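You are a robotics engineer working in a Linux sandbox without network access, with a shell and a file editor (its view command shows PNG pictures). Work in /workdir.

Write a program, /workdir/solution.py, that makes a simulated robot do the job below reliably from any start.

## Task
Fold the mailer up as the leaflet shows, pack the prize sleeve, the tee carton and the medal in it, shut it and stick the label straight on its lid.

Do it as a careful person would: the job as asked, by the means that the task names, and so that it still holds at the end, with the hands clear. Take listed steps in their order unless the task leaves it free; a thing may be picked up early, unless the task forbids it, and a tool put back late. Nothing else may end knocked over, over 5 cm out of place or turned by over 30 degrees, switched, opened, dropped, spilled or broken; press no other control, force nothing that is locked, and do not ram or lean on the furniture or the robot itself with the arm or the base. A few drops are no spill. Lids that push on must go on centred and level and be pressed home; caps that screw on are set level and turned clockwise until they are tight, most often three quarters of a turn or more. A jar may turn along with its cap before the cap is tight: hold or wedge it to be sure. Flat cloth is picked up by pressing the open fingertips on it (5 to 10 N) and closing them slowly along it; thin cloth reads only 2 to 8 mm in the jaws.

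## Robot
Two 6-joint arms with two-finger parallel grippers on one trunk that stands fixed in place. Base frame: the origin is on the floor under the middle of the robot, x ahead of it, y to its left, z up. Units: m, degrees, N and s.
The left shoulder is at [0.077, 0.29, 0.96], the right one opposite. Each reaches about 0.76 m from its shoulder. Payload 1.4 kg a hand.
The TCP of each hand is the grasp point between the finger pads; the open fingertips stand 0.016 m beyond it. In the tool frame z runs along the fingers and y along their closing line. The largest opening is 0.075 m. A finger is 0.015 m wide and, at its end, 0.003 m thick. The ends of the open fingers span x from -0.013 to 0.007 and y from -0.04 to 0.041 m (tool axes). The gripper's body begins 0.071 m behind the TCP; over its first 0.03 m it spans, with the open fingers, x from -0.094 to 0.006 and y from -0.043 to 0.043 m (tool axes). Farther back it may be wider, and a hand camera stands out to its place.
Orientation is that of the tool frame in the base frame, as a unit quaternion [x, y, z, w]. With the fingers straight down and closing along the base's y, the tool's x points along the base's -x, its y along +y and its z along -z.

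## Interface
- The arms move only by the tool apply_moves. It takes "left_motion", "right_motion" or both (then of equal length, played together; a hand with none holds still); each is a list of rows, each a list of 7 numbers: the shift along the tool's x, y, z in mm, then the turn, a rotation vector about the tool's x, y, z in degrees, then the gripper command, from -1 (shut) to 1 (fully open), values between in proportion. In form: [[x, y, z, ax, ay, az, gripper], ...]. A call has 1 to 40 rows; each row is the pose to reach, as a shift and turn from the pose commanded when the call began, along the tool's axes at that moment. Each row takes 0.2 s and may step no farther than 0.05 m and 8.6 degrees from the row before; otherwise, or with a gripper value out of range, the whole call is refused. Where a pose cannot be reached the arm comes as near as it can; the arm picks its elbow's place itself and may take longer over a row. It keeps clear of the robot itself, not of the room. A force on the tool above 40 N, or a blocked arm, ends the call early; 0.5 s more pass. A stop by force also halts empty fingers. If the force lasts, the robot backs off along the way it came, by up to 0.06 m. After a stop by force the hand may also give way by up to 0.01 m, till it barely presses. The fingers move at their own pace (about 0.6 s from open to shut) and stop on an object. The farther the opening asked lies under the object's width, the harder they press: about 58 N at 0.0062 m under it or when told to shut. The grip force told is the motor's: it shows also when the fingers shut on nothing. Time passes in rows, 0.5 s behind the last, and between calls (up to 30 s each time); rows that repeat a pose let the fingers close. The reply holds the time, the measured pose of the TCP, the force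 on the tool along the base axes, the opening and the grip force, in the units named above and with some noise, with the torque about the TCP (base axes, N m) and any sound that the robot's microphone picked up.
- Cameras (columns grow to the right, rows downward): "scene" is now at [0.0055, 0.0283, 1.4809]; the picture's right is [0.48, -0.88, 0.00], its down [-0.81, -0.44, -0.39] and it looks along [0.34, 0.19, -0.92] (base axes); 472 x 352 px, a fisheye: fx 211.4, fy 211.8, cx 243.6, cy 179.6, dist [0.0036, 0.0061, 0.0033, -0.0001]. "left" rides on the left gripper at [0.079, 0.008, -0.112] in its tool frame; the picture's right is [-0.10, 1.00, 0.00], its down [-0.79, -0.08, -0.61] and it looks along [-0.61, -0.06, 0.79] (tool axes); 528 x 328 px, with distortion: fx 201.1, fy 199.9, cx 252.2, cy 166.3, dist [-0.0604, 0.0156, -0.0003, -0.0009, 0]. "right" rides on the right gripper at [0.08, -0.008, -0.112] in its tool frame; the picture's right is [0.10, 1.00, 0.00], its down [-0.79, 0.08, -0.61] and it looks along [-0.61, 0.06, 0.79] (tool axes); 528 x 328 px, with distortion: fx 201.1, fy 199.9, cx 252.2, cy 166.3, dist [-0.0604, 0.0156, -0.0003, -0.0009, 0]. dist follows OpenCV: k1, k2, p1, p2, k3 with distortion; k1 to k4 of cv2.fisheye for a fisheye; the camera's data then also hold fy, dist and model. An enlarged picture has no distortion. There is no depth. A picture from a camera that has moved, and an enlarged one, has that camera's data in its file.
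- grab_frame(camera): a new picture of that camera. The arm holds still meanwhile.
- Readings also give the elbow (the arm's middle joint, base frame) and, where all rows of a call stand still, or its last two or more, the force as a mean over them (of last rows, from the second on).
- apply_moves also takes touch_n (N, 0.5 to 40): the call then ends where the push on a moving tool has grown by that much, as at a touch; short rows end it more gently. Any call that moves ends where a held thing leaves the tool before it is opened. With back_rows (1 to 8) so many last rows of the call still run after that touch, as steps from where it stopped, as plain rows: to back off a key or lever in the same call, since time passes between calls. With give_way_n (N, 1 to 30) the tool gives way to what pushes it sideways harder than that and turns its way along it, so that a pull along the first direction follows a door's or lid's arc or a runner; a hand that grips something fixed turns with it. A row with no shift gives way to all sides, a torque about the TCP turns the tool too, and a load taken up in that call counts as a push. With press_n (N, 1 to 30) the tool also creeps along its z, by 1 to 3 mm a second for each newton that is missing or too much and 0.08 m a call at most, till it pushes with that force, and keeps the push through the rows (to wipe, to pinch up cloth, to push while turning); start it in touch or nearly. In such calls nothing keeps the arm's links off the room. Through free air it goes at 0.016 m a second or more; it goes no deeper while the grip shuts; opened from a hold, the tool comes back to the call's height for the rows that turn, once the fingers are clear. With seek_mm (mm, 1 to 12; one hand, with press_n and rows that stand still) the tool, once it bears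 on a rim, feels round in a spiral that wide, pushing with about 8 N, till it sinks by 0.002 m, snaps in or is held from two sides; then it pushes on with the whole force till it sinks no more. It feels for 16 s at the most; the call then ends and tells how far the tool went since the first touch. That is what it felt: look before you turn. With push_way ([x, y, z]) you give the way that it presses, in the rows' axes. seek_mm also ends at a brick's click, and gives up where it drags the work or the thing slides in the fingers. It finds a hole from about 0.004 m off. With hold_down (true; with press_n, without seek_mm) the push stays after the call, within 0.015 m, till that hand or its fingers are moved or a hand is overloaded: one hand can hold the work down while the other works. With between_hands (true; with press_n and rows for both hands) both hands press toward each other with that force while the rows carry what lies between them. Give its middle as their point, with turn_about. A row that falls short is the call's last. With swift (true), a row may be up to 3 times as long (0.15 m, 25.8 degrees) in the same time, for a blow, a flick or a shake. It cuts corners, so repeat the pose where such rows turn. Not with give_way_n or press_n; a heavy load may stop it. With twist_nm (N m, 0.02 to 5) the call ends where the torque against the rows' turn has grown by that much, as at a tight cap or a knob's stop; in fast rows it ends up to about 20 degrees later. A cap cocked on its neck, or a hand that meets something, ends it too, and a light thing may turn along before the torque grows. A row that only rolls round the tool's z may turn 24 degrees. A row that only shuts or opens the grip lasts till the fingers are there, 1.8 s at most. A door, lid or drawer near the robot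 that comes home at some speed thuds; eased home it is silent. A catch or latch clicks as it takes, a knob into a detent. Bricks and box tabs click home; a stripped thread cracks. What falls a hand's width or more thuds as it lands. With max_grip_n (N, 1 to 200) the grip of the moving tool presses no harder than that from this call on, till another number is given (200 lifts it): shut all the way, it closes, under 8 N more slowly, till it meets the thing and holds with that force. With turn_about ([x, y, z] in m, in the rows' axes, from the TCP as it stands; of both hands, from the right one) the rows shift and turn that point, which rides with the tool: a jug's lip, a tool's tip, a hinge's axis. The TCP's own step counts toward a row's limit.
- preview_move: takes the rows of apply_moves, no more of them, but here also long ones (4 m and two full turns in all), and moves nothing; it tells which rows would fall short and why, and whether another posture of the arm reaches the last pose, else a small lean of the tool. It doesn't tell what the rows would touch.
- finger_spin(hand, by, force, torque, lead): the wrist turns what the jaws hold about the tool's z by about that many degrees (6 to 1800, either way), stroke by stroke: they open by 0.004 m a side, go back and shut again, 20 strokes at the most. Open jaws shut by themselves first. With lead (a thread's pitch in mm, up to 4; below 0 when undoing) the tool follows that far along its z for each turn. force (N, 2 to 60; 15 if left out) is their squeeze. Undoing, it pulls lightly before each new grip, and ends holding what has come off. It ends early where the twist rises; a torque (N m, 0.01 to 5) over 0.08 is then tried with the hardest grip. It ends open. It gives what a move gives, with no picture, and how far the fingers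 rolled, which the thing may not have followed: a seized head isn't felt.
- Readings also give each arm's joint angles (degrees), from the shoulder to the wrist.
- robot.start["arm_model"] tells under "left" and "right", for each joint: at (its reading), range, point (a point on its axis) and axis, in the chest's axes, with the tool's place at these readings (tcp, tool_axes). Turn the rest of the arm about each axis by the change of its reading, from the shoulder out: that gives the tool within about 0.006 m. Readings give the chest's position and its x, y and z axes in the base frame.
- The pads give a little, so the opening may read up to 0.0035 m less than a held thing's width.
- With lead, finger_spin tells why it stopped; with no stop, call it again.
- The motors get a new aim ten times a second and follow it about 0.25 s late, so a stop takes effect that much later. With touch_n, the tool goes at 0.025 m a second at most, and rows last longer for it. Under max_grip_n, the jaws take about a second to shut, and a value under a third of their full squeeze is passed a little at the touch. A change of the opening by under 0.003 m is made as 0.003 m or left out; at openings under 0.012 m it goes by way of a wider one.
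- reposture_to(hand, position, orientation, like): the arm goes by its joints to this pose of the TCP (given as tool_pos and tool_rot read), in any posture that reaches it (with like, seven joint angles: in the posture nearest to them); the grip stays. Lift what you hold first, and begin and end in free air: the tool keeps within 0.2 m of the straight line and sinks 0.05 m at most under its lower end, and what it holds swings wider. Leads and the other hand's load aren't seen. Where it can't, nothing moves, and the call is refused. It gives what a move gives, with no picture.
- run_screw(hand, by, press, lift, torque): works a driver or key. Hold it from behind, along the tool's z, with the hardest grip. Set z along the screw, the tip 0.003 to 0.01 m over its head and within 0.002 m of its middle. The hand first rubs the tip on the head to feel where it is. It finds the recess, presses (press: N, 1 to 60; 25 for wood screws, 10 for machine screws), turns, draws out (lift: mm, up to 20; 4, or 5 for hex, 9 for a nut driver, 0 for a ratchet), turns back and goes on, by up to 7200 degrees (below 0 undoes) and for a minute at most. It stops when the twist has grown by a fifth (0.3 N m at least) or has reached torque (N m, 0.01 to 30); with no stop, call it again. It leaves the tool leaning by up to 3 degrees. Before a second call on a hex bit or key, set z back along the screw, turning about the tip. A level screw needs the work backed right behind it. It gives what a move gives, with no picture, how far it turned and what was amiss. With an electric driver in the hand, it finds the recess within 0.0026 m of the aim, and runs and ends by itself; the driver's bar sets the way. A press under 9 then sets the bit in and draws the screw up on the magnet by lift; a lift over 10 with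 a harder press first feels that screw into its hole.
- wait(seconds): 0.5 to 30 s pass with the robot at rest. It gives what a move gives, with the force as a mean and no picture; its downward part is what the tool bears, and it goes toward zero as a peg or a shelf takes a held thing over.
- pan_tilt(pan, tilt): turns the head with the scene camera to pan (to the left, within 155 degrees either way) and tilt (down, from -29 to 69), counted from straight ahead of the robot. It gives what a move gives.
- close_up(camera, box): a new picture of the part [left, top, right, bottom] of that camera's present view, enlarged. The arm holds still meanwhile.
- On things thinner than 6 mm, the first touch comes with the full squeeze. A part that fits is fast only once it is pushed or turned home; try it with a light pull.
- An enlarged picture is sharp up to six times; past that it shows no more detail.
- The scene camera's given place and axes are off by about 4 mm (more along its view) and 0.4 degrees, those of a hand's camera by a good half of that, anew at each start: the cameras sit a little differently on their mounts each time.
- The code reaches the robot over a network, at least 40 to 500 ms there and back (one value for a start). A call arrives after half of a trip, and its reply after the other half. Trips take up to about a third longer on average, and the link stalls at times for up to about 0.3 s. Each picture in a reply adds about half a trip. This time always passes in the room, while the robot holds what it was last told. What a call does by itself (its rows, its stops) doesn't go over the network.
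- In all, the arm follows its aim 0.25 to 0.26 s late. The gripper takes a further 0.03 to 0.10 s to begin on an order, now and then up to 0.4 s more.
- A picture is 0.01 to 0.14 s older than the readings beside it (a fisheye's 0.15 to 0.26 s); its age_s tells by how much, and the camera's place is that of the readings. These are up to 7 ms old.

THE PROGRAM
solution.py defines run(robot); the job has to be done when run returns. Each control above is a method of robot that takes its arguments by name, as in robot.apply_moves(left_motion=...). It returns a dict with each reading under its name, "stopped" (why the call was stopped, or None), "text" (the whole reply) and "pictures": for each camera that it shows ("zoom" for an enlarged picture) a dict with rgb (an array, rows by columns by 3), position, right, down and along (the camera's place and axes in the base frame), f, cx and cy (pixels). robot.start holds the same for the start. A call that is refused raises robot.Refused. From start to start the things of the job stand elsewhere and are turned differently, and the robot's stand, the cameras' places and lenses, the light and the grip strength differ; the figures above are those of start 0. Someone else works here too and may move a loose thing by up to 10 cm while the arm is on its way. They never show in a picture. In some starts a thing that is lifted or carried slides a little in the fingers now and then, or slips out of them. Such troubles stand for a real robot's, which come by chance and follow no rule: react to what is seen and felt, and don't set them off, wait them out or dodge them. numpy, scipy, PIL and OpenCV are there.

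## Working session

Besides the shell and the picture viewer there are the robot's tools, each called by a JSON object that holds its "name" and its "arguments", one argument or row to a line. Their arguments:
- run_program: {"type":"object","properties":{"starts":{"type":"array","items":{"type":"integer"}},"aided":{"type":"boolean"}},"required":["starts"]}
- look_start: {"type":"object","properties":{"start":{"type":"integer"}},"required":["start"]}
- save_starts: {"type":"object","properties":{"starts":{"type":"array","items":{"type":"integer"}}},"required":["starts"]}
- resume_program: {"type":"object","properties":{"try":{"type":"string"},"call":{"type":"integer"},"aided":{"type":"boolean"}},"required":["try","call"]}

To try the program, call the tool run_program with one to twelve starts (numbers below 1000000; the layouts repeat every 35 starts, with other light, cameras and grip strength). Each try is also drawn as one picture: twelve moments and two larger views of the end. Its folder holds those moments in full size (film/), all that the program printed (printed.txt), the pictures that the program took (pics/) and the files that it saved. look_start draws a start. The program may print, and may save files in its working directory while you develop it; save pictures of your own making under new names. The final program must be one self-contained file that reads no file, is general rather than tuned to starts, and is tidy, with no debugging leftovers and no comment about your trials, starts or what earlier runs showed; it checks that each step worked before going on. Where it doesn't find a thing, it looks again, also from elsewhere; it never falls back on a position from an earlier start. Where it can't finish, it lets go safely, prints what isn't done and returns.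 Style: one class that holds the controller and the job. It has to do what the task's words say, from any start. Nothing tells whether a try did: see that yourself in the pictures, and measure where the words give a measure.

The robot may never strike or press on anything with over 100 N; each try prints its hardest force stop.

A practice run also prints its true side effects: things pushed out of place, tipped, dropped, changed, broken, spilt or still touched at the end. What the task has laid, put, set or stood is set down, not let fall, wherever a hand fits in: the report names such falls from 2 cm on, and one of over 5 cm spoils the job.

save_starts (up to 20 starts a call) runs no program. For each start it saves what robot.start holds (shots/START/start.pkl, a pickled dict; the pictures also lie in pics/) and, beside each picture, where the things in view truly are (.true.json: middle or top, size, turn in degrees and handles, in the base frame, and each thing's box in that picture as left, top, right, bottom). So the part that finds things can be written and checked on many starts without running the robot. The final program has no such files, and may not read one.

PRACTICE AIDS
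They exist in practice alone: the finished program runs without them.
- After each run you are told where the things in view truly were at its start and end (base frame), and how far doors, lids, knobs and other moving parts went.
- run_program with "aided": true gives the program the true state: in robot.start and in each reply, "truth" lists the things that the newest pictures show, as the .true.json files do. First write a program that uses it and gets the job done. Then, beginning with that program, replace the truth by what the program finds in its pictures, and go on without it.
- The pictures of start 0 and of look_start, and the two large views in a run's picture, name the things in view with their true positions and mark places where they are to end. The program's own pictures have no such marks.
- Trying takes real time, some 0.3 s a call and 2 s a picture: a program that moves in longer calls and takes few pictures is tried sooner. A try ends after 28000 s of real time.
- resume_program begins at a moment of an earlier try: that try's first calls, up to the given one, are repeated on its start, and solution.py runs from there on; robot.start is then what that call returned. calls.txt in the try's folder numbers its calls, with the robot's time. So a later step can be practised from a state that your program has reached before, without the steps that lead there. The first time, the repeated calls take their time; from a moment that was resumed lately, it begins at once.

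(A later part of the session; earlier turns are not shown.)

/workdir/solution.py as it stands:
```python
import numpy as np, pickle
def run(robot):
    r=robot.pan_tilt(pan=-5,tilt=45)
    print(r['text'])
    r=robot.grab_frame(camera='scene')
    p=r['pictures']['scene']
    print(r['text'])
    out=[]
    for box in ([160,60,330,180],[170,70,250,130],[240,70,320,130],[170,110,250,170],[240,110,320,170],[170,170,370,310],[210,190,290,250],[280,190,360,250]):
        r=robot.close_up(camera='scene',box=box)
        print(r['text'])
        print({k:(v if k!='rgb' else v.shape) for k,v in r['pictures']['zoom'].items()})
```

{"name": "run_program", "arguments": {
  "starts": [1],
  "aided": true
}}

```text
start 1: the program ran to its end; ended at 2 s after 10 calls; force stops 0; side effects: none; picture: runs/004_start1/film.png
truly, at the start (base frame, m): mailer middle [0.472, -0.141, 0.741], turned -121.0 degrees; prize sleeve middle [0.574, 0.139, 0.761], turned -54.0 degrees; mailer inside top [0.475, -0.144, 0.743], turned -121.0 degrees; tee carton middle [0.494, 0.311, 0.749], turned 155.0 degrees; medal middle [0.396, -0.404, 0.749], turned -145.0 degrees; label middle [0.596, -0.368, 0.804], turned -115.0 degrees; mailer right front ear middle [0.354, -0.188, 0.741], turned to -0.0 degrees (shut 90.0, open 0.0); mailer right inner wall middle [0.381, -0.291, 0.741], turned to -0.0 degrees (shut 90.0, open 0.0); mailer right wall top middle [0.397, -0.264, 0.741], turned to -0.0 degrees (shut 90.0, open 0.0); mailer right outer wall middle [0.414, -0.237, 0.741], turned to -0.0 degrees (shut 90.0, open 0.0); mailer front wall middle [0.406, -0.101, 0.741], turned to 0.0 degrees (shut 90.0, open 0.0); mailer right back ear middle [0.484, -0.267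, 0.741], turned to 0.0 degrees (shut 90.0, open 0.0); mailer back wall middle [0.538, -0.182, 0.741], turned to -0.0 degrees (shut 90.0, open 0.0); mailer right lid wing middle [0.555, -0.301, 0.741], turned to 0.0 degrees (shut 90.0, open 0.0); mailer left front ear middle [0.46, -0.015, 0.741], turned to -0.0 degrees (shut 90.0, open 0.0); mailer lid middle [0.603, -0.222, 0.741], turned to -0.0 degrees (shut 90.0, open 0.0)
truly, at the end (base frame, m): mailer middle [0.472, -0.141, 0.741], turned -121.0 degrees; prize sleeve middle [0.574, 0.139, 0.761], turned -54.0 degrees; mailer inside top [0.475, -0.144, 0.743], turned -121.0 degrees; tee carton middle [0.494, 0.311, 0.749], turned 155.0 degrees; medal middle [0.396, -0.404, 0.749], turned -145.0 degrees; label middle [0.596, -0.368, 0.804], turned -115.0 degrees; mailer right front ear middle [0.354, -0.188, 0.741], turned to -0.0 degrees (shut 90.0, open 0.0); mailer right inner wall middle [0.381, -0.291, 0.741], turned to -0.0 degrees (shut 90.0, open 0.0); mailer right wall top middle [0.397, -0.264, 0.741], turned to -0.0 degrees (shut 90.0, open 0.0); mailer right outer wall middle [0.414, -0.237, 0.741], turned to -0.0 degrees (shut 90.0, open 0.0); mailer front wall middle [0.406, -0.101, 0.741], turned to 0.0 degrees (shut 90.0, open 0.0); mailer right back ear middle [0.484, -0.267, 0.741], turned to 0.0 degrees (shut 90.0, open 0.0); mailer back wall middle [0.538, -0.182, 0.741], turned to -0.0 degrees (shut 90.0, open 0.0); mailer right lid wing middle [0.555, -0.301, 0.741], turned to 0.0 degrees (shut 90.0, open 0.0); mailer left front ear middle [0.46, -0.015, 0.741], turned to -0.0 degrees (shut 90.0, open 0.0); mailer lid middle [0.603, -0.222, 0.741], turned to -0.0 degrees (shut 90.0,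 open 0.0)
truly, parts that move: mailer right front ear turns from 90 (shut) to 0 (open) degrees: -0 at the start, -0 to -0 on the way, -0 at the end; mailer right inner wall turns from 90 (shut) to 0 (open) degrees: -0 at the start, -0 to -0 on the way, -0 at the end; mailer right wall top turns from 90 (shut) to 0 (open) degrees: -0 at the start, -0 to -0 on the way, -0 at the end; mailer right outer wall turns from 90 (shut) to 0 (open) degrees: -0 at the start, -0 to -0 on the way, -0 at the end; mailer front wall turns from 90 (shut) to 0 (open) degrees: 0 at the start, 0 to 0 on the way, 0 at the end; mailer right back ear turns from 90 (shut) to 0 (open) degrees: 0 at the start, 0 to 0 on the way, 0 at the end; mailer back wall turns from 90 (shut) to 0 (open) degrees: -0 at the start, -0 to -0 on the way, -0 at the end; mailer right lid wing turns from 90 (shut) to 0 (open) degrees: 0 at the start, 0 to 0 on the way, 0 at the end
0.0], [0.0, 0.0, 1.0]]
head pan, tilt: [-5.0, 45.0]
taken
2.33 times; it has an f, cx and cy of its own
{'position': array([ 0.0359, -0.0071,  1.5081]), 'right': array([-0.0866, -0.9962,  0.    ]), 'down': array([-0.7046,  0.0613, -0.707 ]), 'along': array([ 0.7043, -0.0612, -0.7072]), 'f': 492.2, 'cx': 231.4, 'cy': 401.4, 'age_s': 0.212, 'rgb': (472, 472, 3)}
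5.15 times; it has an f, cx and cy of its own
{'position': array([ 0.0359, -0.0071,  1.5081]), 'right': array([-0.0866, -0.9962,  0.    ]), 'down': array([-0.7046,  0.0613, -0.707 ]), 'along': array([ 0.7043, -0.0612, -0.7072]), 'f': 1088.3, 'cx': 435.8, 'cy': 689.5, 'age_s': 0.212, 'rgb': (472, 472, 3)}
5.13 times; it has an f, cx and cy of its own
{'position': array([ 0.0359, -0.0071,  1.5081]), 'right': array([-0.0866, -0.9962,  0.    ]), 'down': array([-0.7046,  0.0613, -0.707 ]), 'along': array([ 0.7043, -0.0612, -0.7072]), 'f': 1083.7, 'cx': 20.1, 'cy': 688.5, 'age_s': 0.225, 'rgb': (472, 472, 3)}
5.47 times; it has an f, cx and cy of its own
{'position': array([ 0.0359, -0.0071,  1.5081]), 'right': array([-0.0866, -0.9962,  0.    ]), 'down': array([-0.7046,  0.0613, -0.707 ]), 'along': array([ 0.7043, -0.0612, -0.7072]), 'f': 1155.7, 'cx': 435.6, 'cy': 467.7, 'age_s': 0.205, 'rgb': (472, 472, 3)}
5.44 times; it has an f, cx and cy of its own
{'position': array([ 0.0359, -0.0071,  1.5082]), 'right': array([-0.0866, -0.9962,  0.    ]), 'down': array([-0.7046,  0.0613, -0.707 ]), 'along': array([ 0.7043, -0.0612, -0.7072]), 'f': 1150.6, 'cx': 19.9, 'cy': 467.3, 'age_s': 0.218, 'rgb': (472, 472, 3)}
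1.84 times; it has an f, cx and cy of its own
{'position': array([ 0.0359, -0.0071,  1.5082]), 'right': array([-0.0866, -0.9962,  0.    ]), 'down': array([-0.7046,  0.0613, -0.707 ]), 'along': array([ 0.7043, -0.0612, -0.7072]), 'f': 388.5, 'cx': 162.4, 'cy': 86.5, 'age_s': 0.208, 'rgb': (472, 472, 3)}
5.61 times; it has an f, cx and cy of its own
{'position': array([ 0.0359, -0.0071,  1.5082]), 'right': array([-0.0866, -0.9962,  0.    ]), 'down': array([-0.7046,  0.0613, -0.707 ]), 'along': array([ 0.7043, -0.0612, -0.7072]), 'f': 1185.4, 'cx': 196.9, 'cy': -1.2, 'age_s': 0.231, 'rgb': (472, 472, 3)}
4.80 times; it has an f, cx and cy of its own
{'position': array([ 0.0359, -0.0071,  1.5082]), 'right': array([-0.0866, -0.9962,  0.    ]), 'down': array([-0.7046,  0.0613, -0.707 ]), 'along': array([ 0.7043, -0.0612, -0.7072]), 'f': 1014.9, 'cx': -176.8, 'cy': 14.8, 'age_s': 0.211, 'rgb': (472, 472, 3)}
```

```bash
cd /workdir; ls runs/004_start1 runs/004_start1/pics; cat runs/004_start1/calls.txt; python3 -c "
import cv2,glob,numpy as np
f=sorted(glob.glob('runs/004_start1/pics/*zoom.png'))
im=[cv2.imread(x) for x in f]
cv2.imwrite('t.png',np.vstack([np.hstack(im[1:3]),np.hstack(im[3:5])]))
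cv2.imwrite('t2.png',np.vstack([np.hstack([im[0],im[5]]),np.hstack(im[6:8])]))
"; python3 -c "
import numpy,scipy,cv2;print(numpy.__version__,scipy.__version__,cv2.__version__)
import importlib
for m in ('mujoco','matplotlib','torch','sklearn','numba'):
    try: importlib.import_module(m);print(m,'yes')
    except Exception as e: print(m,'no')
"
```

```text
runs/004_start1:
calls.txt
film
film.png
pics
printed.txt
solution.py

runs/004_start1/pics:
000_left.json
000_left.png
000_right.json
000_right.png
000_scene.json
000_scene.png
002_scene.json
002_scene.png
003_zoom.json
003_zoom.png
004_zoom.json
004_zoom.png
005_zoom.json
005_zoom.png
006_zoom.json
006_zoom.png
007_zoom.json
007_zoom.png
008_zoom.json
008_zoom.png
009_zoom.json
009_zoom.png
010_zoom.json
010_zoom.png
1 1.2 s pan_tilt
2 1.2 s grab_frame
3 1.3 s close_up
4 1.4 s close_up
5 1.5 s close_up
6 1.6 s close_up
7 1.6 s close_up
8 1.7 s close_up
9 1.8 s close_up
10 1.9 s close_up
2.3.5 1.16.1 4.12.0
mujoco yes
matplotlib no
torch no
sklearn no
numba no
```

View /workdir/t.png

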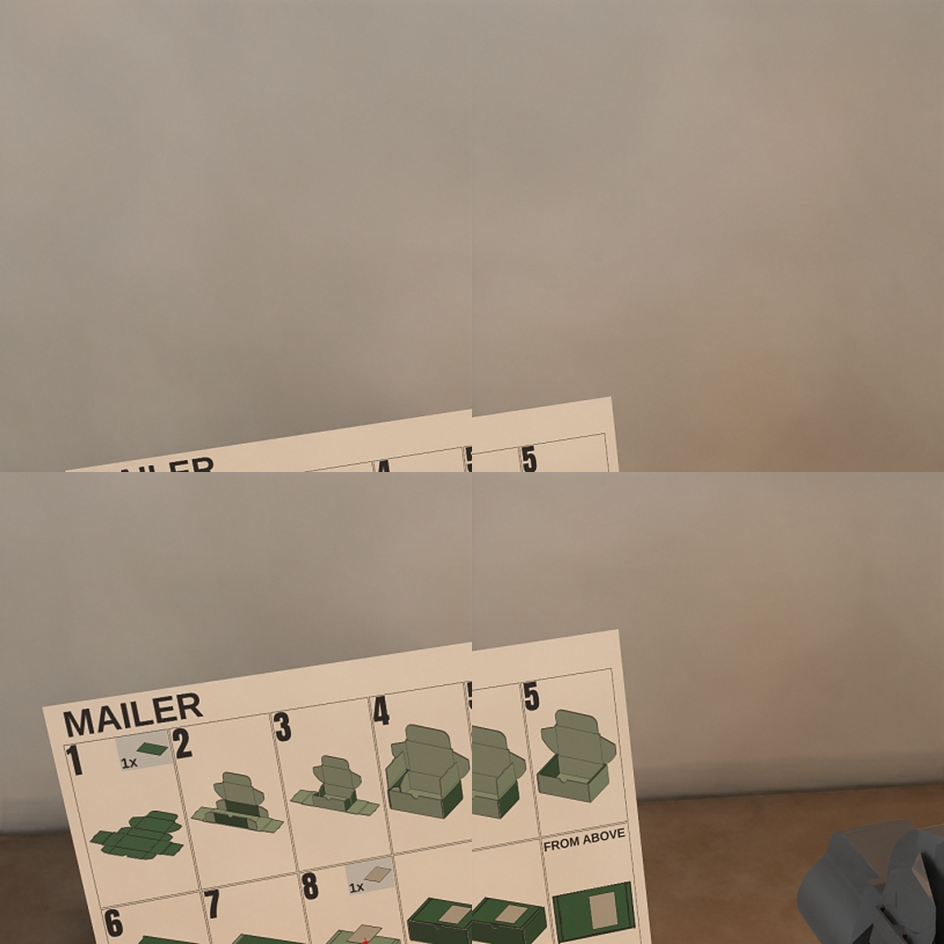

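View /workdir/t2.png

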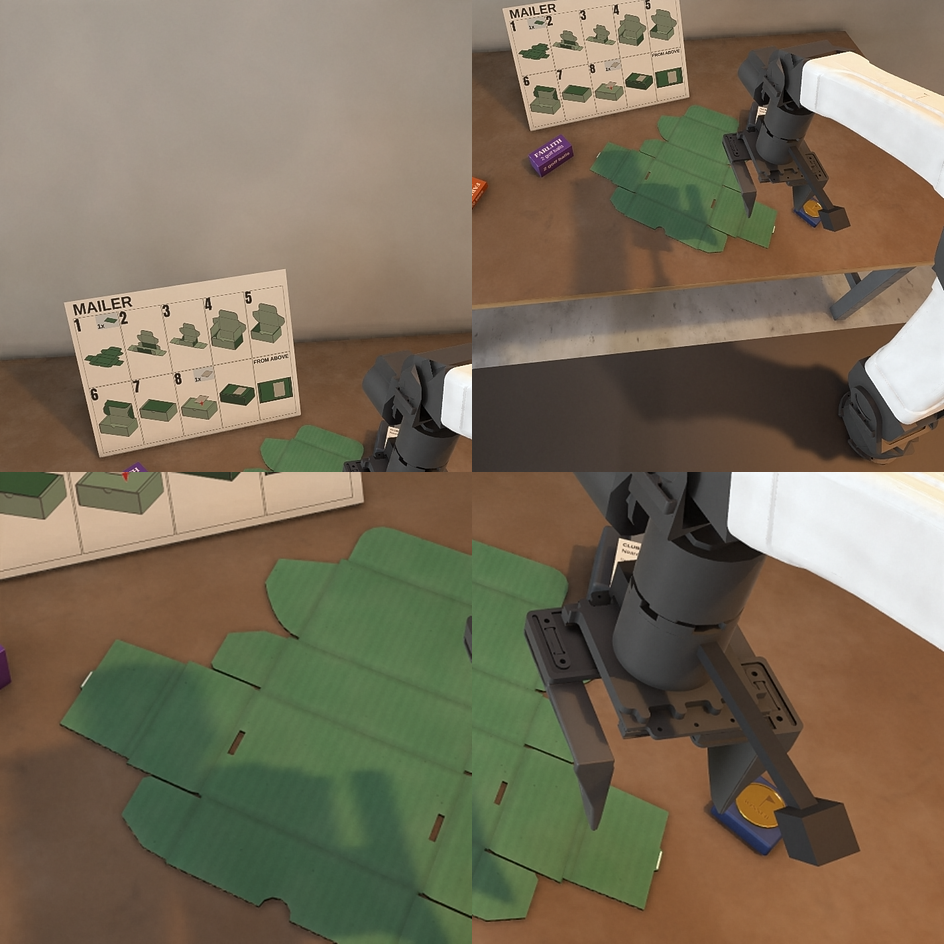

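View /workdir/runs/004_start1/film.png

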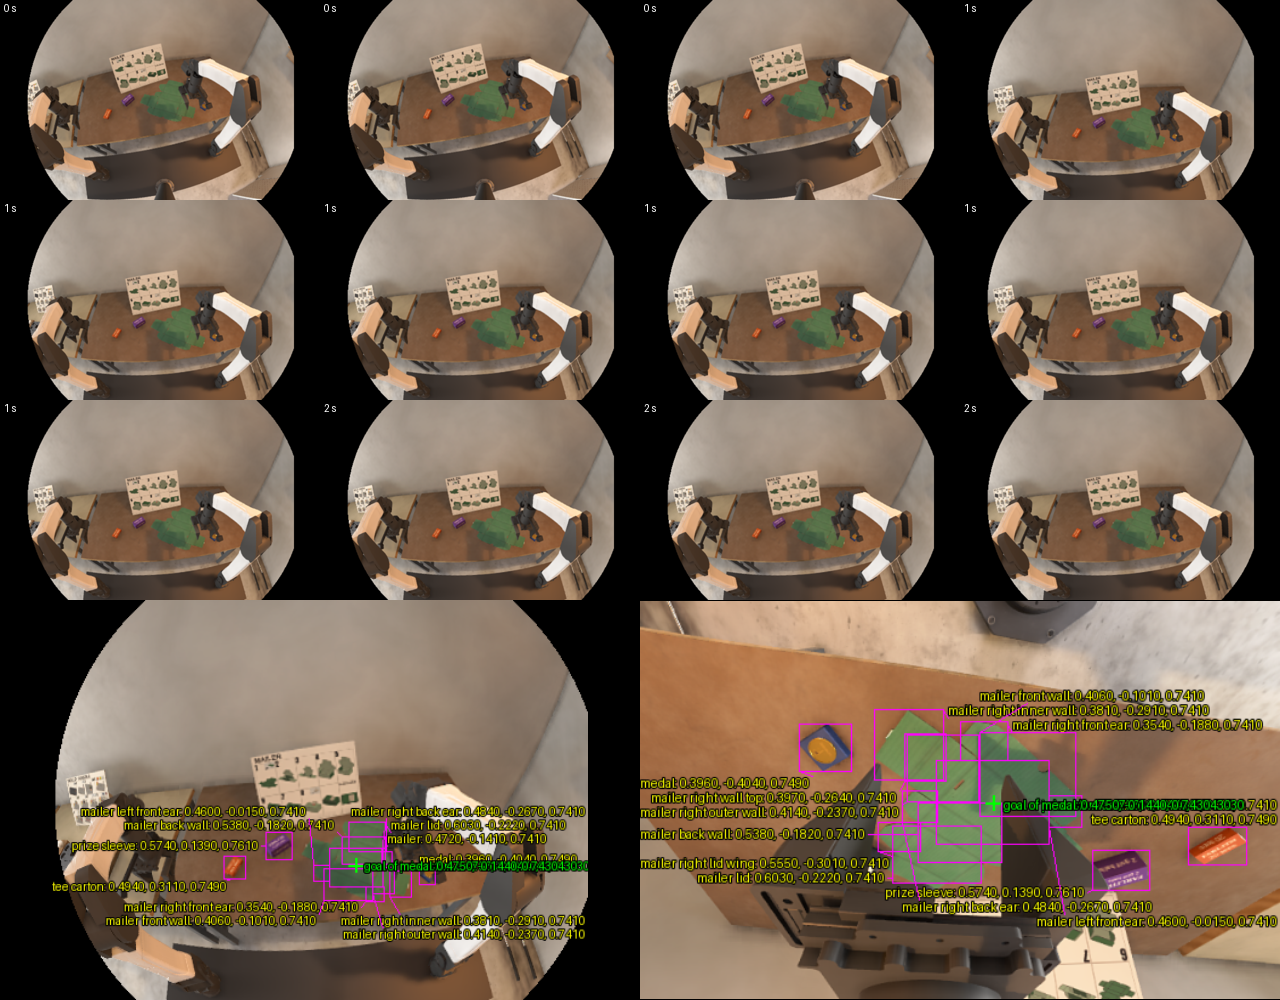

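```bash
cd /workdir; ls -la runs/004_start1/film; head -c 1500 runs/004_start1/printed.txt; python3 - <<'E'
import json,numpy as np
# blank geometry in mailer frame, from all starts
from collections import defaultdict
D=defaultdict(list)
for s in range(35):
    T={}
    for c in ('scene','left','right'):
        for t in json.load(open(f'shots/{s}/pics/000_{c}.true.json'))['things']: T[t['name']]=t
    m=T['mailer']; a=np.radians(m['yaw']); R=np.array([[np.cos(a),-np.sin(a),0],[np.sin(a),np.cos(a),0],[0,0,1]]); c=np.array(m['centre'])
    for n,t in T.items():
        if n.startswith('mailer'):
            for k in ('centre','pivot','top'):
                if k in t: D[n,k].append(R.T@(np.array(t[k])-c)*1000)
            if 'handles' in t: D[n,'handle'].append(R.T@(np.array(t['handles'][0])-c)*1000)
            if 'axis' in t: D[n,'axis'].append(R.T@np.array(t['axis']))
        if n=='label block': print(s,t,T['label'])
for k in sorted(D): print(k,len(D[k]),np.mean(D[k],0).round(1),np.std(D[k],0).round(1))
E
```

```text
total 2396
drwxr-xr-x 2 agent agent   4096 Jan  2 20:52 .
drwxr-xr-x 4 agent agent   4096 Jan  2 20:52 ..
-rw-r--r-- 1 agent agent 211281 Jan  1  1970 00_0s.png
-rw-r--r-- 1 agent agent 211281 Jan  1  1970 01_0s.png
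-rw-r--r-- 1 agent agent 211281 Jan  1  1970 02_0s.png
-rw-r--r-- 1 agent agent 199819 Jan  1  1970 03_1s.png
-rw-r--r-- 1 agent agent 199819 Jan  1  1970 04_1s.png
-rw-r--r-- 1 agent agent 199819 Jan  1  1970 05_1s.png
-rw-r--r-- 1 agent agent 199819 Jan  1  1970 06_1s.png
-rw-r--r-- 1 agent agent 199819 Jan  1  1970 07_1s.png
-rw-r--r-- 1 agent agent 199819 Jan  1  1970 08_1s.png
-rw-r--r-- 1 agent agent 200050 Jan  1  1970 09_2s.png
-rw-r--r-- 1 agent agent 200050 Jan  1  1970 10_2s.png
-rw-r--r-- 1 agent agent 200050 Jan  1  1970 11_2s.png
time_s: 1.2
left_tool_pos: [0.2932, 0.4173, 0.995]
left_tool_rot: [-0.002, 1.0, 0.007, 0.003]
left_ft_force: [0.0, 0.2, 0.4]
left_wrist_torque: [0.0, 0.0, -0.01]
left_width: 0.075
left_finger_force: 0.2
left_joint angles: [-22.7, 5.8, 0.0, 95.0, 78.6, 90.6, -22.5]
left_elbow: [0.1029, 0.318, 1.2232]
right_tool_pos: [0.3121, -0.2415, 0.9514]
right_tool_rot: [0.0, 1.0, 0.003, 0.002]
right_ft_force: [0.5, -0.9, -0.3]
right_wrist_torque: [-0.01, 0.0, 0.01]
right_width: 0.075
right_finger_force: 0.1
right_joint angles: [11.1, 6.6, 0.0, 104.1, 69.1, 89.7, 11.1]
right_elbow: [0.1091, -0.2902, 1.2221]
chest position: [-0.0, -0.0001, 0.9601]
chest axes: [[1.0, 0.0, 0.0], [0.0, 1.0, 0.0], [0.0, 0.0, 1.0]]
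head pan, tilt: [-5.0, 45.0]
taken
2.33 times; it has an f, cx and cy of its own
{'position': array([ 0.0359, -0.0071,  1.5081]), 'right': array([-0.0866, -0.9962,  0.    ]), 'down': array([-0.7046,  0.0613, -0.707 ]), 'along': array([ 0.7043, -0.0612, -0.7072]), 'f': 492.2, 'cx': 231.4, 'cy': 401.4, 'age_s': 0.212, 'rgb': (472, 472, 3)}
5.15 times; it has an f, cx and cy of its own
{'position': array([ 0.0359, -0.0071,  1.5081]), 'right': array([-0.0866, -0.9962,  0.    ]), 'down': array([-0.7046,  0.0613, -0.707 ]), 'along': array([ 0.7043, -0.0612, -0.7072]), 'f': 1088.3, 'cx': 435.8, 'cy': 689.5, 'age_s': 0.212, 'rgb': (472, 472, 3)}
5.13 times; it has an f, cx and cy of its own
{'position': array([ 0.0359, -0.0071,  1.5081]), 'right': array([-0.0866, -0.9962,  0.    ]), 'down': a3 {'name': 'label block', 'centre': [0.429, -0.303, 0.772], 'size': [0.084, 0.08, 0.064], 'yaw': -83.0, 'tilt': 0, 'foot_top_z': [0.74, 0.804], 'box': [149, 110, 216, 165]} {'name': 'label', 'centre': [0.401, -0.306, 0.804], 'size': [0.056, 0.072, 0.0], 'yaw': -83.0, 'tilt': 0, 'foot_top_z': [0.804, 0.805], 'box': [147, 108, 195, 156]}
20 {'name': 'label block', 'centre': [0.407, -0.257, 0.772], 'size': [0.084, 0.08, 0.064], 'yaw': -89.0, 'tilt': 0, 'foot_top_z': [0.74, 0.804], 'box': [167, 78, 231, 143]} {'name': 'label', 'centre': [0.379, -0.257, 0.804], 'size': [0.056, 0.072, 0.0], 'yaw': -89.0, 'tilt': 0, 'foot_top_z': [0.804, 0.805], 'box': [168, 70, 217, 126]}
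27 {'name': 'label block', 'centre': [0.577, -0.184, 0.772], 'size': [0.084, 0.08, 0.064], 'yaw': -61.0, 'tilt': 0, 'foot_top_z': [0.74, 0.804], 'box': [198, 170, 241, 217]} {'name': 'label', 'centre': [0.552, -0.197, 0.804], 'size': [0.056, 0.072, 0.0], 'yaw': -61.0, 'tilt': 0, 'foot_top_z': [0.804, 0.805], 'box': [196, 182, 228, 211]}
('mailer', 'centre') 35 [0. 0. 0.] [0. 0. 0.]
('mailer back wall', 'axis') 19 [1. 0. 0.] [0. 0. 0.]
('mailer back wall', 'centre') 19 [-0.3 77.7  0. ] [0.6 0.4 0. ]
('mailer back wall', 'pivot') 19 [-0.1 49.2  0. ] [0.6 0.4 0. ]
('mailer front wall', 'axis') 26 [-1. -0.  0.] [0. 0. 0.]
('mailer front wall', 'centre') 26 [  0.3 -77.1   0. ] [0.4 0.4 0. ]
('mailer front wall', 'pivot') 26 [  0.2 -49.    0. ] [0.4 0.3 0. ]
('mailer inside', 'top') 35 [-0.   4.1  2. ] [0.4 0.3 0. ]
('mailer left back ear', 'axis') 18 [-0.  1.  0.] [0. 0. 0.]
('mailer left back ear', 'centre') 18 [-101.3   75.9    0. ] [0.6 0.7 0. ]
('mailer left back ear', 'handle') 18 [-117.1   72.2    0. ] [0.4 0.8 0. ]
('mailer left back ear', 'pivot') 18 [-80.2  78.2   0. ] [0.6 0.7 0. ]
('mailer left front ear', 'axis') 29 [-0.  1.  0.] [0. 0. 0.]
('mailer left front ear', 'centre') 29 [-100.9  -76.1    0. ] [0.5 0.6 0. ]
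('mailer left front ear', 'handle') 29 [-116.7  -72.3    0. ] [0.4 0.7 0. ]
('mailer left front ear', 'pivot') 29 [-79.8 -78.2   0. ] [0.4 0.5 0. ]
('mailer left inner wall', 'axis') 21 [-0.  1.  0.] [0. 0. 0.]
('mailer left inner wall', 'centre') 21 [-1.747e+02 -1.000e-01  0.000e+00] [0.3 0.7 0. ]
('mailer left inner wall', 'handle') 21 [-195.2   -0.2    0. ] [0.4 0.8 0. ]
('mailer left inner wall', 'pivot') 21 [-147.    -0.2    0. ] [0.4 0.7 0. ]
('mailer left lid wing', 'axis') 8 [-0.  1.  0.] [0. 0. 0.]
('mailer left lid wing', 'centre') 8 [-92.8 153.5   0. ] [0.9 0.8 0. ]
('mailer left lid wing', 'handle') 8 [-112.3  162.9    0. ] [0.9 0.8 0. ]
('mailer left lid wing', 'pivot') 8 [-72.4 151.7   0. ] [0.8 0.8 0. ]
('mailer left outer wall', 'axis') 31 [-0.  1.  0.] [0. 0. 0.]
('mailer left outer wall', 'centre') 31 [-1.12e+02 -1.00e-01  0.00e+00] [0.4 0.7 0. ]
('mailer left outer wall', 'pivot') 31 [-83.3  -0.1   0. ] [0.4 0.6 0. ]
('mailer left wall top', 'axis') 26 [-0.  1.  0.] [0. 0. 0.]
('mailer left wall top', 'centre') 26 [-143.7   -0.2    0. ] [0.4 0.7 0. ]
('mailer left wall top', 'pivot') 26 [-140.3   -0.2    0. ] [0.5 0.7 0. ]
('mailer lid', 'axis') 9 [1. 0. 0.] [0. 0. 0.]
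('mailer lid', 'centre') 9 [-1.000e-01  1.536e+02  0.000e+00] [1.1 0.4 0. ]
('mailer lid', 'pivot') 9 [  0.  106.3   0. ] [0.8 0.3 0. ]
('mailer right back ear', 'axis') 20 [ 0. -1.  0.] [0. 0. 0.]
('mailer right back ear', 'centre') 20 [101.2  76.2   0. ] [0.5 0.8 0. ]
('mailer right back ear', 'handle') 20 [116.9  72.6   0. ] [0.5 0.6 0. ]
('mailer right back ear', 'pivot') 20 [79.9 78.3  0. ] [0.6 0.5 0. ]
('mailer right front ear', 'axis') 30 [ 0. -1.  0.] [0. 0. 0.]
('mailer right front ear', 'centre') 30 [101.3 -75.7   0. ] [0.4 0.5 0. ]
('mailer right front ear', 'handle') 30 [117. -72.   0.] [0.5 0.7 0. ]
('mailer right front ear', 'pivot') 30 [ 80.1 -78.    0. ] [0.4 0.5 0. ]
('mailer right inner wall', 'axis') 28 [ 0. -1.  0.] [0. 0. 0.]
('mailer right inner wall', 'centre') 28 [174.8   0.4   0. ] [0.4 0.8 0. ]
('mailer right inner wall', 'handle') 28 [195.3   0.3   0. ] [0.4 1.  0. ]
('mailer right inner wall', 'pivot') 28 [147.2   0.3   0. ] [0.4 0.8 0. ]
('mailer right lid wing', 'axis') 13 [ 0. -1.  0.] [0. 0. 0.]
('mailer right lid wing', 'centre') 13 [ 92.5 153.7   0. ] [1.  0.6 0. ]
('mailer right lid wing', 'handle') 13 [112.  163.4   0. ] [1.1 0.6 0. ]
('mailer right lid wing', 'pivot') 13 [ 71.9 151.9   0. ] [0.9 0.4 0. ]
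('mailer right outer wall', 'axis') 32 [ 0. -1.  0.] [0. 0. 0.]
('mailer right outer wall', 'centre') 32 [112.1   0.2   0. ] [0.5 0.5 0. ]
('mailer right outer wall', 'pivot') 32 [83.3  0.2  0. ] [0.4 0.5 0. ]
('mailer right wall top', 'axis') 29 [ 0. -1.  0.] [0. 0. 0.]
('mailer right wall top', 'centre') 29 [143.9   0.3   0. ] [0.4 0.7 0. ]
('mailer right wall top', 'pivot') 29 [140.3   0.3   0. ] [0.4 0.8 0. ]
('mailer tuck flap', 'axis') 4 [1. 0. 0.] [0. 0. 0.]
('mailer tuck flap', 'centre') 4 [ -0.3 225.5   0. ] [1.2 0.3 0. ]
('mailer tuck flap', 'handle') 4 [ -0.5 242.8   0. ] [1.5 0.2 0. ]
('mailer tuck flap', 'pivot') 4 [ -0.4 200.6   0. ] [1.  0.4 0. ]
```

```bash
mkdir -p /workdir/dev; cd /workdir; cat > dev/lib0.py <<'E'
import numpy as np, pickle, cv2
from scipy.spatial.transform import Rotation as Rot

def rot(axis,deg):
    a=np.asarray({'x':(1,0,0),'y':(0,1,0),'z':(0,0,1)}.get(axis,axis) if isinstance(axis,str) else axis,float)
    return Rot.from_rotvec(a/np.linalg.norm(a)*np.radians(deg)).as_matrix()
DOWN=np.diag([-1.,1,-1])

class Bot:
    def __init__(s,robot):
        s.r=robot; s.last=robot.start; s.n=0
        s.cmd={h:s.read(h) for h in('left','right')}
        s.grip={h:float(np.clip(s.last[h+'_width']/0.075*2-1,-1,1)) for h in('left','right')}
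        s.truth={}; s.note(robot.start)
    def note(s,r):
        for t in r.get('truth',[]) or []: s.truth[t['name']]=t
    def read(s,h):
        return np.array(s.last[h+'_tool_pos'],float),Rot.from_quat(s.last[h+'_tool_rot']).as_matrix()
    def call(s,name,**k):
        r=getattr(s.r,name)(**k); s.n+=1
        if 'left_tool_pos' in r: s.last=r
        s.note(r); return r
    def move(s,paths,step=0.03,turn=7.0,hold=0,**k):
        """paths: hand -> list of (p,R,grip) waypoints, equal counts"""
        hands=list(paths); cur={h:(*s.cmd[h],s.grip[h]) for h in hands}; rows={h:[] for h in hands}
        for i in range(len(paths[hands[0]])):
            n=1; tg={}
            for h in hands:
                p,R,g=paths[h][i]; p0,R0,g0=cur[h]
                p=p0 if p is None else np.asarray(p,float); R=R0 if R is None else R; g=g0 if g is None else g
                tg[h]=(p,R,g)
                n=max(n,int(np.ceil(np.linalg.norm(p-p0)/step-1e-6)),int(np.ceil(np.degrees(Rot.from_matrix(R0.T@R).magnitude())/turn-1e-6)))
            for h in hands:
                p,R,g=tg[h]; p0,R0,g0=cur[h]; rv=Rot.from_matrix(R0.T@R).as_rotvec()
                for j in range(1,n+1):
                    rows[h].append((p0+(p-p0)*j/n,R0@Rot.from_rotvec(rv*j/n).as_matrix(),g0+(g-g0)*j/n))
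                cur[h]=tg[h]
        for h in hands: rows[h]+= [rows[h][-1]]*hold
        N=len(rows[hands[0]])
        for a in range(0,N,40):
            args={}
            for h in hands:
                p0,R0=s.cmd[h]
                args[h+'_motion']=[[*map(float,R0.T@(p-p0)*1000),*map(float,np.degrees(Rot.from_matrix(R0.T@R).as_rotvec())),float(g)] for p,R,g in rows[h][a:a+40]]
            r=s.call('apply_moves',**args,**k)
            for h in hands:
                p,R,g=rows[h][min(a+40,N)-1]; s.cmd[h]=(p,R); s.grip[h]=g
            if r['stopped']:
                print('STOPPED',r['stopped'])
                for h in hands: s.cmd[h]=s.read(h)
                break
        return r
    def go(s,h,p=None,R=None,g=None,**k): return s.move({h:[(p,R,g)]},**k)
    def pix(s,cam,P):
        d=np.asarray(P)-cam['position']; v=np.array([d@cam['right'],d@cam['down'],d@cam['along']])
        if cam.get('model')=='fisheye':
            r=np.hypot(v[0],v[1]); th=np.arctan2(r,v[2]); k=cam['dist']; t=th*(1+k[0]*th**2+k[1]*th**4+k[2]*th**6+k[3]*th**8)
            return np.array([cam['cx']+cam['f']*t*v[0]/r,cam['cy']+cam['fy']*t*v[1]/r])
        x,y=v[0]/v[2],v[1]/v[2]
        if 'dist' in cam:
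            k=cam['dist']; r2=x*x+y*y; f=1+k[0]*r2+k[1]*r2*r2; x,y=x*f,y*f
        return np.array([cam['cx']+cam['f']*x,cam['cy']+cam.get('fy',cam['f'])*y])
    def frame(s,c):
        r=s.call('grab_frame',camera=c); return r['pictures'][c]
    def zoom(s,c,cam,P,half):
        u=s.pix(cam,P)
        H,W=cam['rgb'].shape[:2]
        u=np.clip(u,half,[W-half,H-half])
        r=s.call('close_up',camera=c,box=[int(u[0]-half),int(u[1]-half),int(u[0]+half),int(u[1]+half)])
        return r['pictures']['zoom']
E
cat > dev/e1.py <<'E'
def run(robot):
    b=Bot(robot)
    print(robot.start.keys()); print(robot.start['truth'])
    r=b.move({'left':[([0.25,0.42,0.98],DOWN,1)],'right':[([0.25,-0.42,0.98],DOWN,1)]},hold=2)
    print(r['text']); print(r.keys(), r['pictures'].keys())
    b.call('pan_tilt',pan=0,tilt=60)
    cam=b.frame('scene')
    m=np.array(b.truth['mailer']['centre'])
    b.zoom('scene',cam,m+[0.07,0,0],75)
    for dx in (-0.03,0.17):
        for dy in (-0.1,0.1): b.zoom('scene',cam,m+[dx,dy,0],35)
    b.zoom('scene',cam,b.truth['label']['centre'],30)
    # leaflet with the right hand
    R=rot('y',-25)@DOWN
    r=b.go('right',[0.50,0.0,0.93],R,1,hold=2); print(r['text'])
    cam=b.frame('right')
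    b.zoom('scene',b.frame('scene'),r['right_tool_pos'],35)
    lc=b.frame('left')
    b.zoom('left',lc,r['right_tool_pos'],60)
    R=rot('y',-0)@DOWN
    r=b.go('right',[0.55,-0.15,0.88],R,1,hold=2); print(r['text'])
    cam=b.frame('right')
E
cat dev/lib0.py dev/e1.py > solution.py
```

```text
(no output)
```

{"name": "run_program", "arguments": {
  "starts": [12],
  "aided": true
}}

```text
start 12: the program ran to its end; ended at 14 s after 17 calls; force stops 0; side effects: none; picture: runs/005_start12/film.png
truly, at the start (base frame, m): mailer middle [0.384, 0.056, 0.741], turned -91.0 degrees; prize sleeve middle [0.609, 0.286, 0.761], turned -170.0 degrees; mailer inside top [0.388, 0.056, 0.743], turned -91.0 degrees; tee carton middle [0.455, 0.383, 0.749], turned 111.0 degrees; medal middle [0.355, -0.209, 0.749], turned -172.0 degrees; label middle [0.602, -0.17, 0.804], turned -97.0 degrees; mailer right front ear middle [0.307, -0.044, 0.741], turned to -0.0 degrees (shut 90.0, open 0.0); mailer right outer wall middle [0.383, -0.056, 0.741], turned to -0.0 degrees (shut 90.0, open 0.0); mailer right wall top middle [0.383, -0.088, 0.741], turned to -0.0 degrees (shut 90.0, open 0.0); mailer front wall middle [0.307, 0.057, 0.741], turned to 0.0 degrees (shut 90.0, open 0.0); mailer right inner wall middle [0.382, -0.119, 0.741], turned to -0.0 degrees (shut 90.0, open 0.0); mailer right back ear middle [0.459, -0.046, 0.741], turned to 0.0 degrees (shut 90.0, open 0.0); mailer left front ear middle [0.309, 0.158, 0.741], turned to -0.0 degrees (shut 90.0, open 0.0); mailer back wall middle [0.462, 0.055, 0.741], turned to -0.0 degrees (shut 90.0, open 0.0); mailer left outer wall middle [0.385, 0.168, 0.741], turned to -0.0 degrees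 (shut 90.0, open 0.0); mailer right lid wing middle [0.537, -0.038, 0.741], turned to 0.0 degrees (shut 90.0, open 0.0)
truly, at the end (base frame, m): mailer middle [0.384, 0.056, 0.741], turned -91.0 degrees; prize sleeve middle [0.609, 0.286, 0.761], turned -170.0 degrees; mailer inside top [0.388, 0.056, 0.743], turned -91.0 degrees; tee carton middle [0.455, 0.383, 0.749], turned 111.0 degrees; medal middle [0.355, -0.209, 0.749], turned -172.0 degrees; label middle [0.602, -0.17, 0.804], turned -97.0 degrees; mailer right lid wing middle [0.537, -0.038, 0.741], turned to 0.0 degrees (shut 90.0, open 0.0); mailer right back ear middle [0.459, -0.046, 0.741], turned to 0.0 degrees (shut 90.0, open 0.0); mailer lid middle [0.537, 0.054, 0.741], turned to -0.0 degrees (shut 90.0, open 0.0); label block middle [0.629, -0.174, 0.772], turned -97.0 degrees; mailer back wall middle [0.462, 0.055, 0.741], turned to -0.0 degrees (shut 90.0, open 0.0); mailer right outer wall middle [0.383, -0.056, 0.741], turned to -0.0 degrees (shut 90.0, open 0.0); mailer right wall top middle [0.383, -0.088, 0.741], turned to -0.0 degrees (shut 90.0, open 0.0); mailer tuck flap middle [0.61, 0.054, 0.741], turned to -0.0 degrees (shut 90.0, open 0.0); mailer right inner wall middle [0.382, -0.119, 0.741], turned to -0.0 degrees (shut 90.0, open 0.0); mailer left lid wing middle [0.538, 0.147, 0.741], turned to 0.0 degrees (shut 90.0, open 0.0)
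truly, parts that move: mailer right front ear turns from 90 (shut) to 0 (open) degrees: -0 at the start, -0 to -0 on the way, -0 at the end; mailer right outer wall turns from 90 (shut) to 0 (open) degrees: -0 at the start, -0 to -0 on the way, -0 at the end; mailer right wall top turns from 90 (shut) to 0 (open) degrees: -0 at the start, -0 to -0 on the way, -0 at the end; mailer front wall turns from 90 (shut) to 0 (open) degrees: 0 at the start, 0 to 0 on the way, 0 at the end; mailer right inner wall turns from 90 (shut) to 0 (open) degrees: -0 at the start, -0 to -0 on the way, -0 at the end; mailer right back ear turns from 90 (shut) to 0 (open) degrees: 0 at the start, 0 to 0 on the way, 0 at the end; mailer left front ear turns from 90 (shut) to 0 (open) degrees: -0 at the start, -0 to -0 on the way, -0 at the end; mailer back wall turns from 90 (shut) to 0 (open) degrees: -0 at the start, -0 to -0 on the way, -0 at the end
: [-0.0, 0.0, 0.9601]
chest axes: [[1.0, 0.0, 0.0], [0.0, 1.0, 0.0], [0.0, 0.0, 1.0]]
head pan, tilt: [-5.0, 37.1]
dict_keys(['stopped', 'text', 'time_s', 'left_tool_pos', 'left_tool_rot', 'left_ft_force', 'left_mean force', 'left_wrist_torque', 'left_width', 'left_finger_force', 'left_joint angles', 'left_elbow', 'right_tool_pos', 'right_tool_rot', 'right_ft_force', 'right_mean force', 'right_wrist_torque', 'right_width', 'right_finger_force', 'right_joint angles', 'right_elbow', "left joints allow a turn about the tool's z of", "right joints allow a turn about the tool's z of", 'chest position', 'chest axes', 'head pan, tilt', 'truth', 'pictures']) dict_keys([])
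time_s: 11.1
left_tool_pos: [0.2494, 0.4213, 0.9804]
left_tool_rot: [0.0, 1.0, 0.0, -0.003]
left_ft_force: [1.3, 0.9, 0.0]
left_mean force: [0.76, 0.58, 0.7]
left_wrist_torque: [0.01, -0.03, -0.01]
left_width: 0.075
left_finger_force: 0.0
left_joint angles: [-27.3, -1.7, 0.0, 106.2, 75.8, 90.2, -27.3]
left_elbow: [0.0709, 0.306, 1.224]
right_tool_pos: [0.4993, -0.001, 0.9316]
right_tool_rot: [-0.002, 0.977, 0.001, 0.215]
right_ft_force: [-2.0, -1.9, -1.1]
right_mean force: [-3.07, -2.39, -0.9]
right_wrist_torque: [0.01, -0.04, 0.04]
right_width: 0.075
right_finger_force: 0.0
right_joint angles: [36.1, 54.9, 0.0, 35.5, 69.1, 104.2, 33.2]
right_elbow: [0.2511, -0.161, 1.1119]
right joints allow a turn about the tool's z of: [80.0, -150.0]
chest position: [-0.0, 0.0, 0.9601]
chest axes: [[1.0, 0.0, 0.0], [0.0, 1.0, 0.0], [0.0, 0.0, 1.0]]
head pan, tilt: [0.0, 60.0]
time_s: 13.7
left_tool_pos: [0.2494, 0.4213, 0.9804]
left_tool_rot: [0.0, 1.0, 0.0, -0.003]
left_ft_force: [-0.1, 0.6, 1.1]
left_wrist_torque: [0.02, -0.01, 0.02]
left_width: 0.075
left_finger_force: 0.0
left_joint angles: [-27.3, -1.7, 0.0, 106.2, 75.8, 90.2, -27.3]
left_elbow: [0.0709, 0.306, 1.224]
right_tool_pos: [0.5182, -0.0594, 0.9119]
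right_tool_rot: [0.001, 0.991, 0.001, 0.136]
right_ft_force: [-2.3, -1.2, -0.1]
right_wrist_torque: [0.0, -0.03, -0.02]
right_width: 0.075
right_finger_force: 0.1
right_joint angles: [27.8, 65.6, 0.0, 18.1, 82.4, 97.1, 27.0]
right_elbow: [0.2901, -0.1791, 1.069]
right hand out of reach, approached as far as the arm can: row 3 (row 3: the arm can't take that pose from this posture; short by 0.018 m and 3.0 degrees)
right joints allow a turn about the tool's z of: [90.0, 0.0]
chest position: [-0.0, 0.0, 0.9601]
chest axes: [[1.0, 0.0, 0.0], [0.0, 1.0, 0.0], [0.0, 0.0, 1.0]]
head pan, tilt: [0.0, 60.0]
```

```bash
cd /workdir; cat > dev/mont.py <<'E'
import sys,cv2,glob,numpy as np,os
# usage: mont.py out cols size files...
out,cols,size=sys.argv[1],int(sys.argv[2]),int(sys.argv[3]); fs=sys.argv[4:]
ims=[]
for f in fs:
    im=cv2.imread(f); k=size/im.shape[1]; im=cv2.resize(im,None,fx=k,fy=k,interpolation=cv2.INTER_AREA if k<1 else cv2.INTER_CUBIC)
    cv2.putText(im,os.path.basename(f)[:-4],(3,14),0,0.5,(0,255,255),1); ims.append(im)
rows=[]
for i in range(0,len(ims),cols):
    g=ims[i:i+cols]; H=max(x.shape[0] for x in g)
    g=[np.pad(x,((0,H-x.shape[0]),(0,size-x.shape[1]),(0,0))) for x in g]
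    while len(g)<cols: g.append(g[0]*0)
    rows.append(np.hstack(g))
cv2.imwrite(out,np.vstack(rows))
E
ls runs/005_start12/pics/*.png; python3 dev/mont.py t.png 3 520 $(ls runs/005_start12/pics/*.png | grep -v /000_)
```

```text
runs/005_start12/pics/000_left.png
runs/005_start12/pics/000_right.png
runs/005_start12/pics/000_scene.png
runs/005_start12/pics/004_scene.png
runs/005_start12/pics/005_zoom.png
runs/005_start12/pics/006_zoom.png
runs/005_start12/pics/007_zoom.png
runs/005_start12/pics/008_zoom.png
runs/005_start12/pics/009_zoom.png
runs/005_start12/pics/010_zoom.png
runs/005_start12/pics/013_right.png
runs/005_start12/pics/014_scene.png
runs/005_start12/pics/015_zoom.png
runs/005_start12/pics/016_left.png
runs/005_start12/pics/017_zoom.png
runs/005_start12/pics/019_right.png
```

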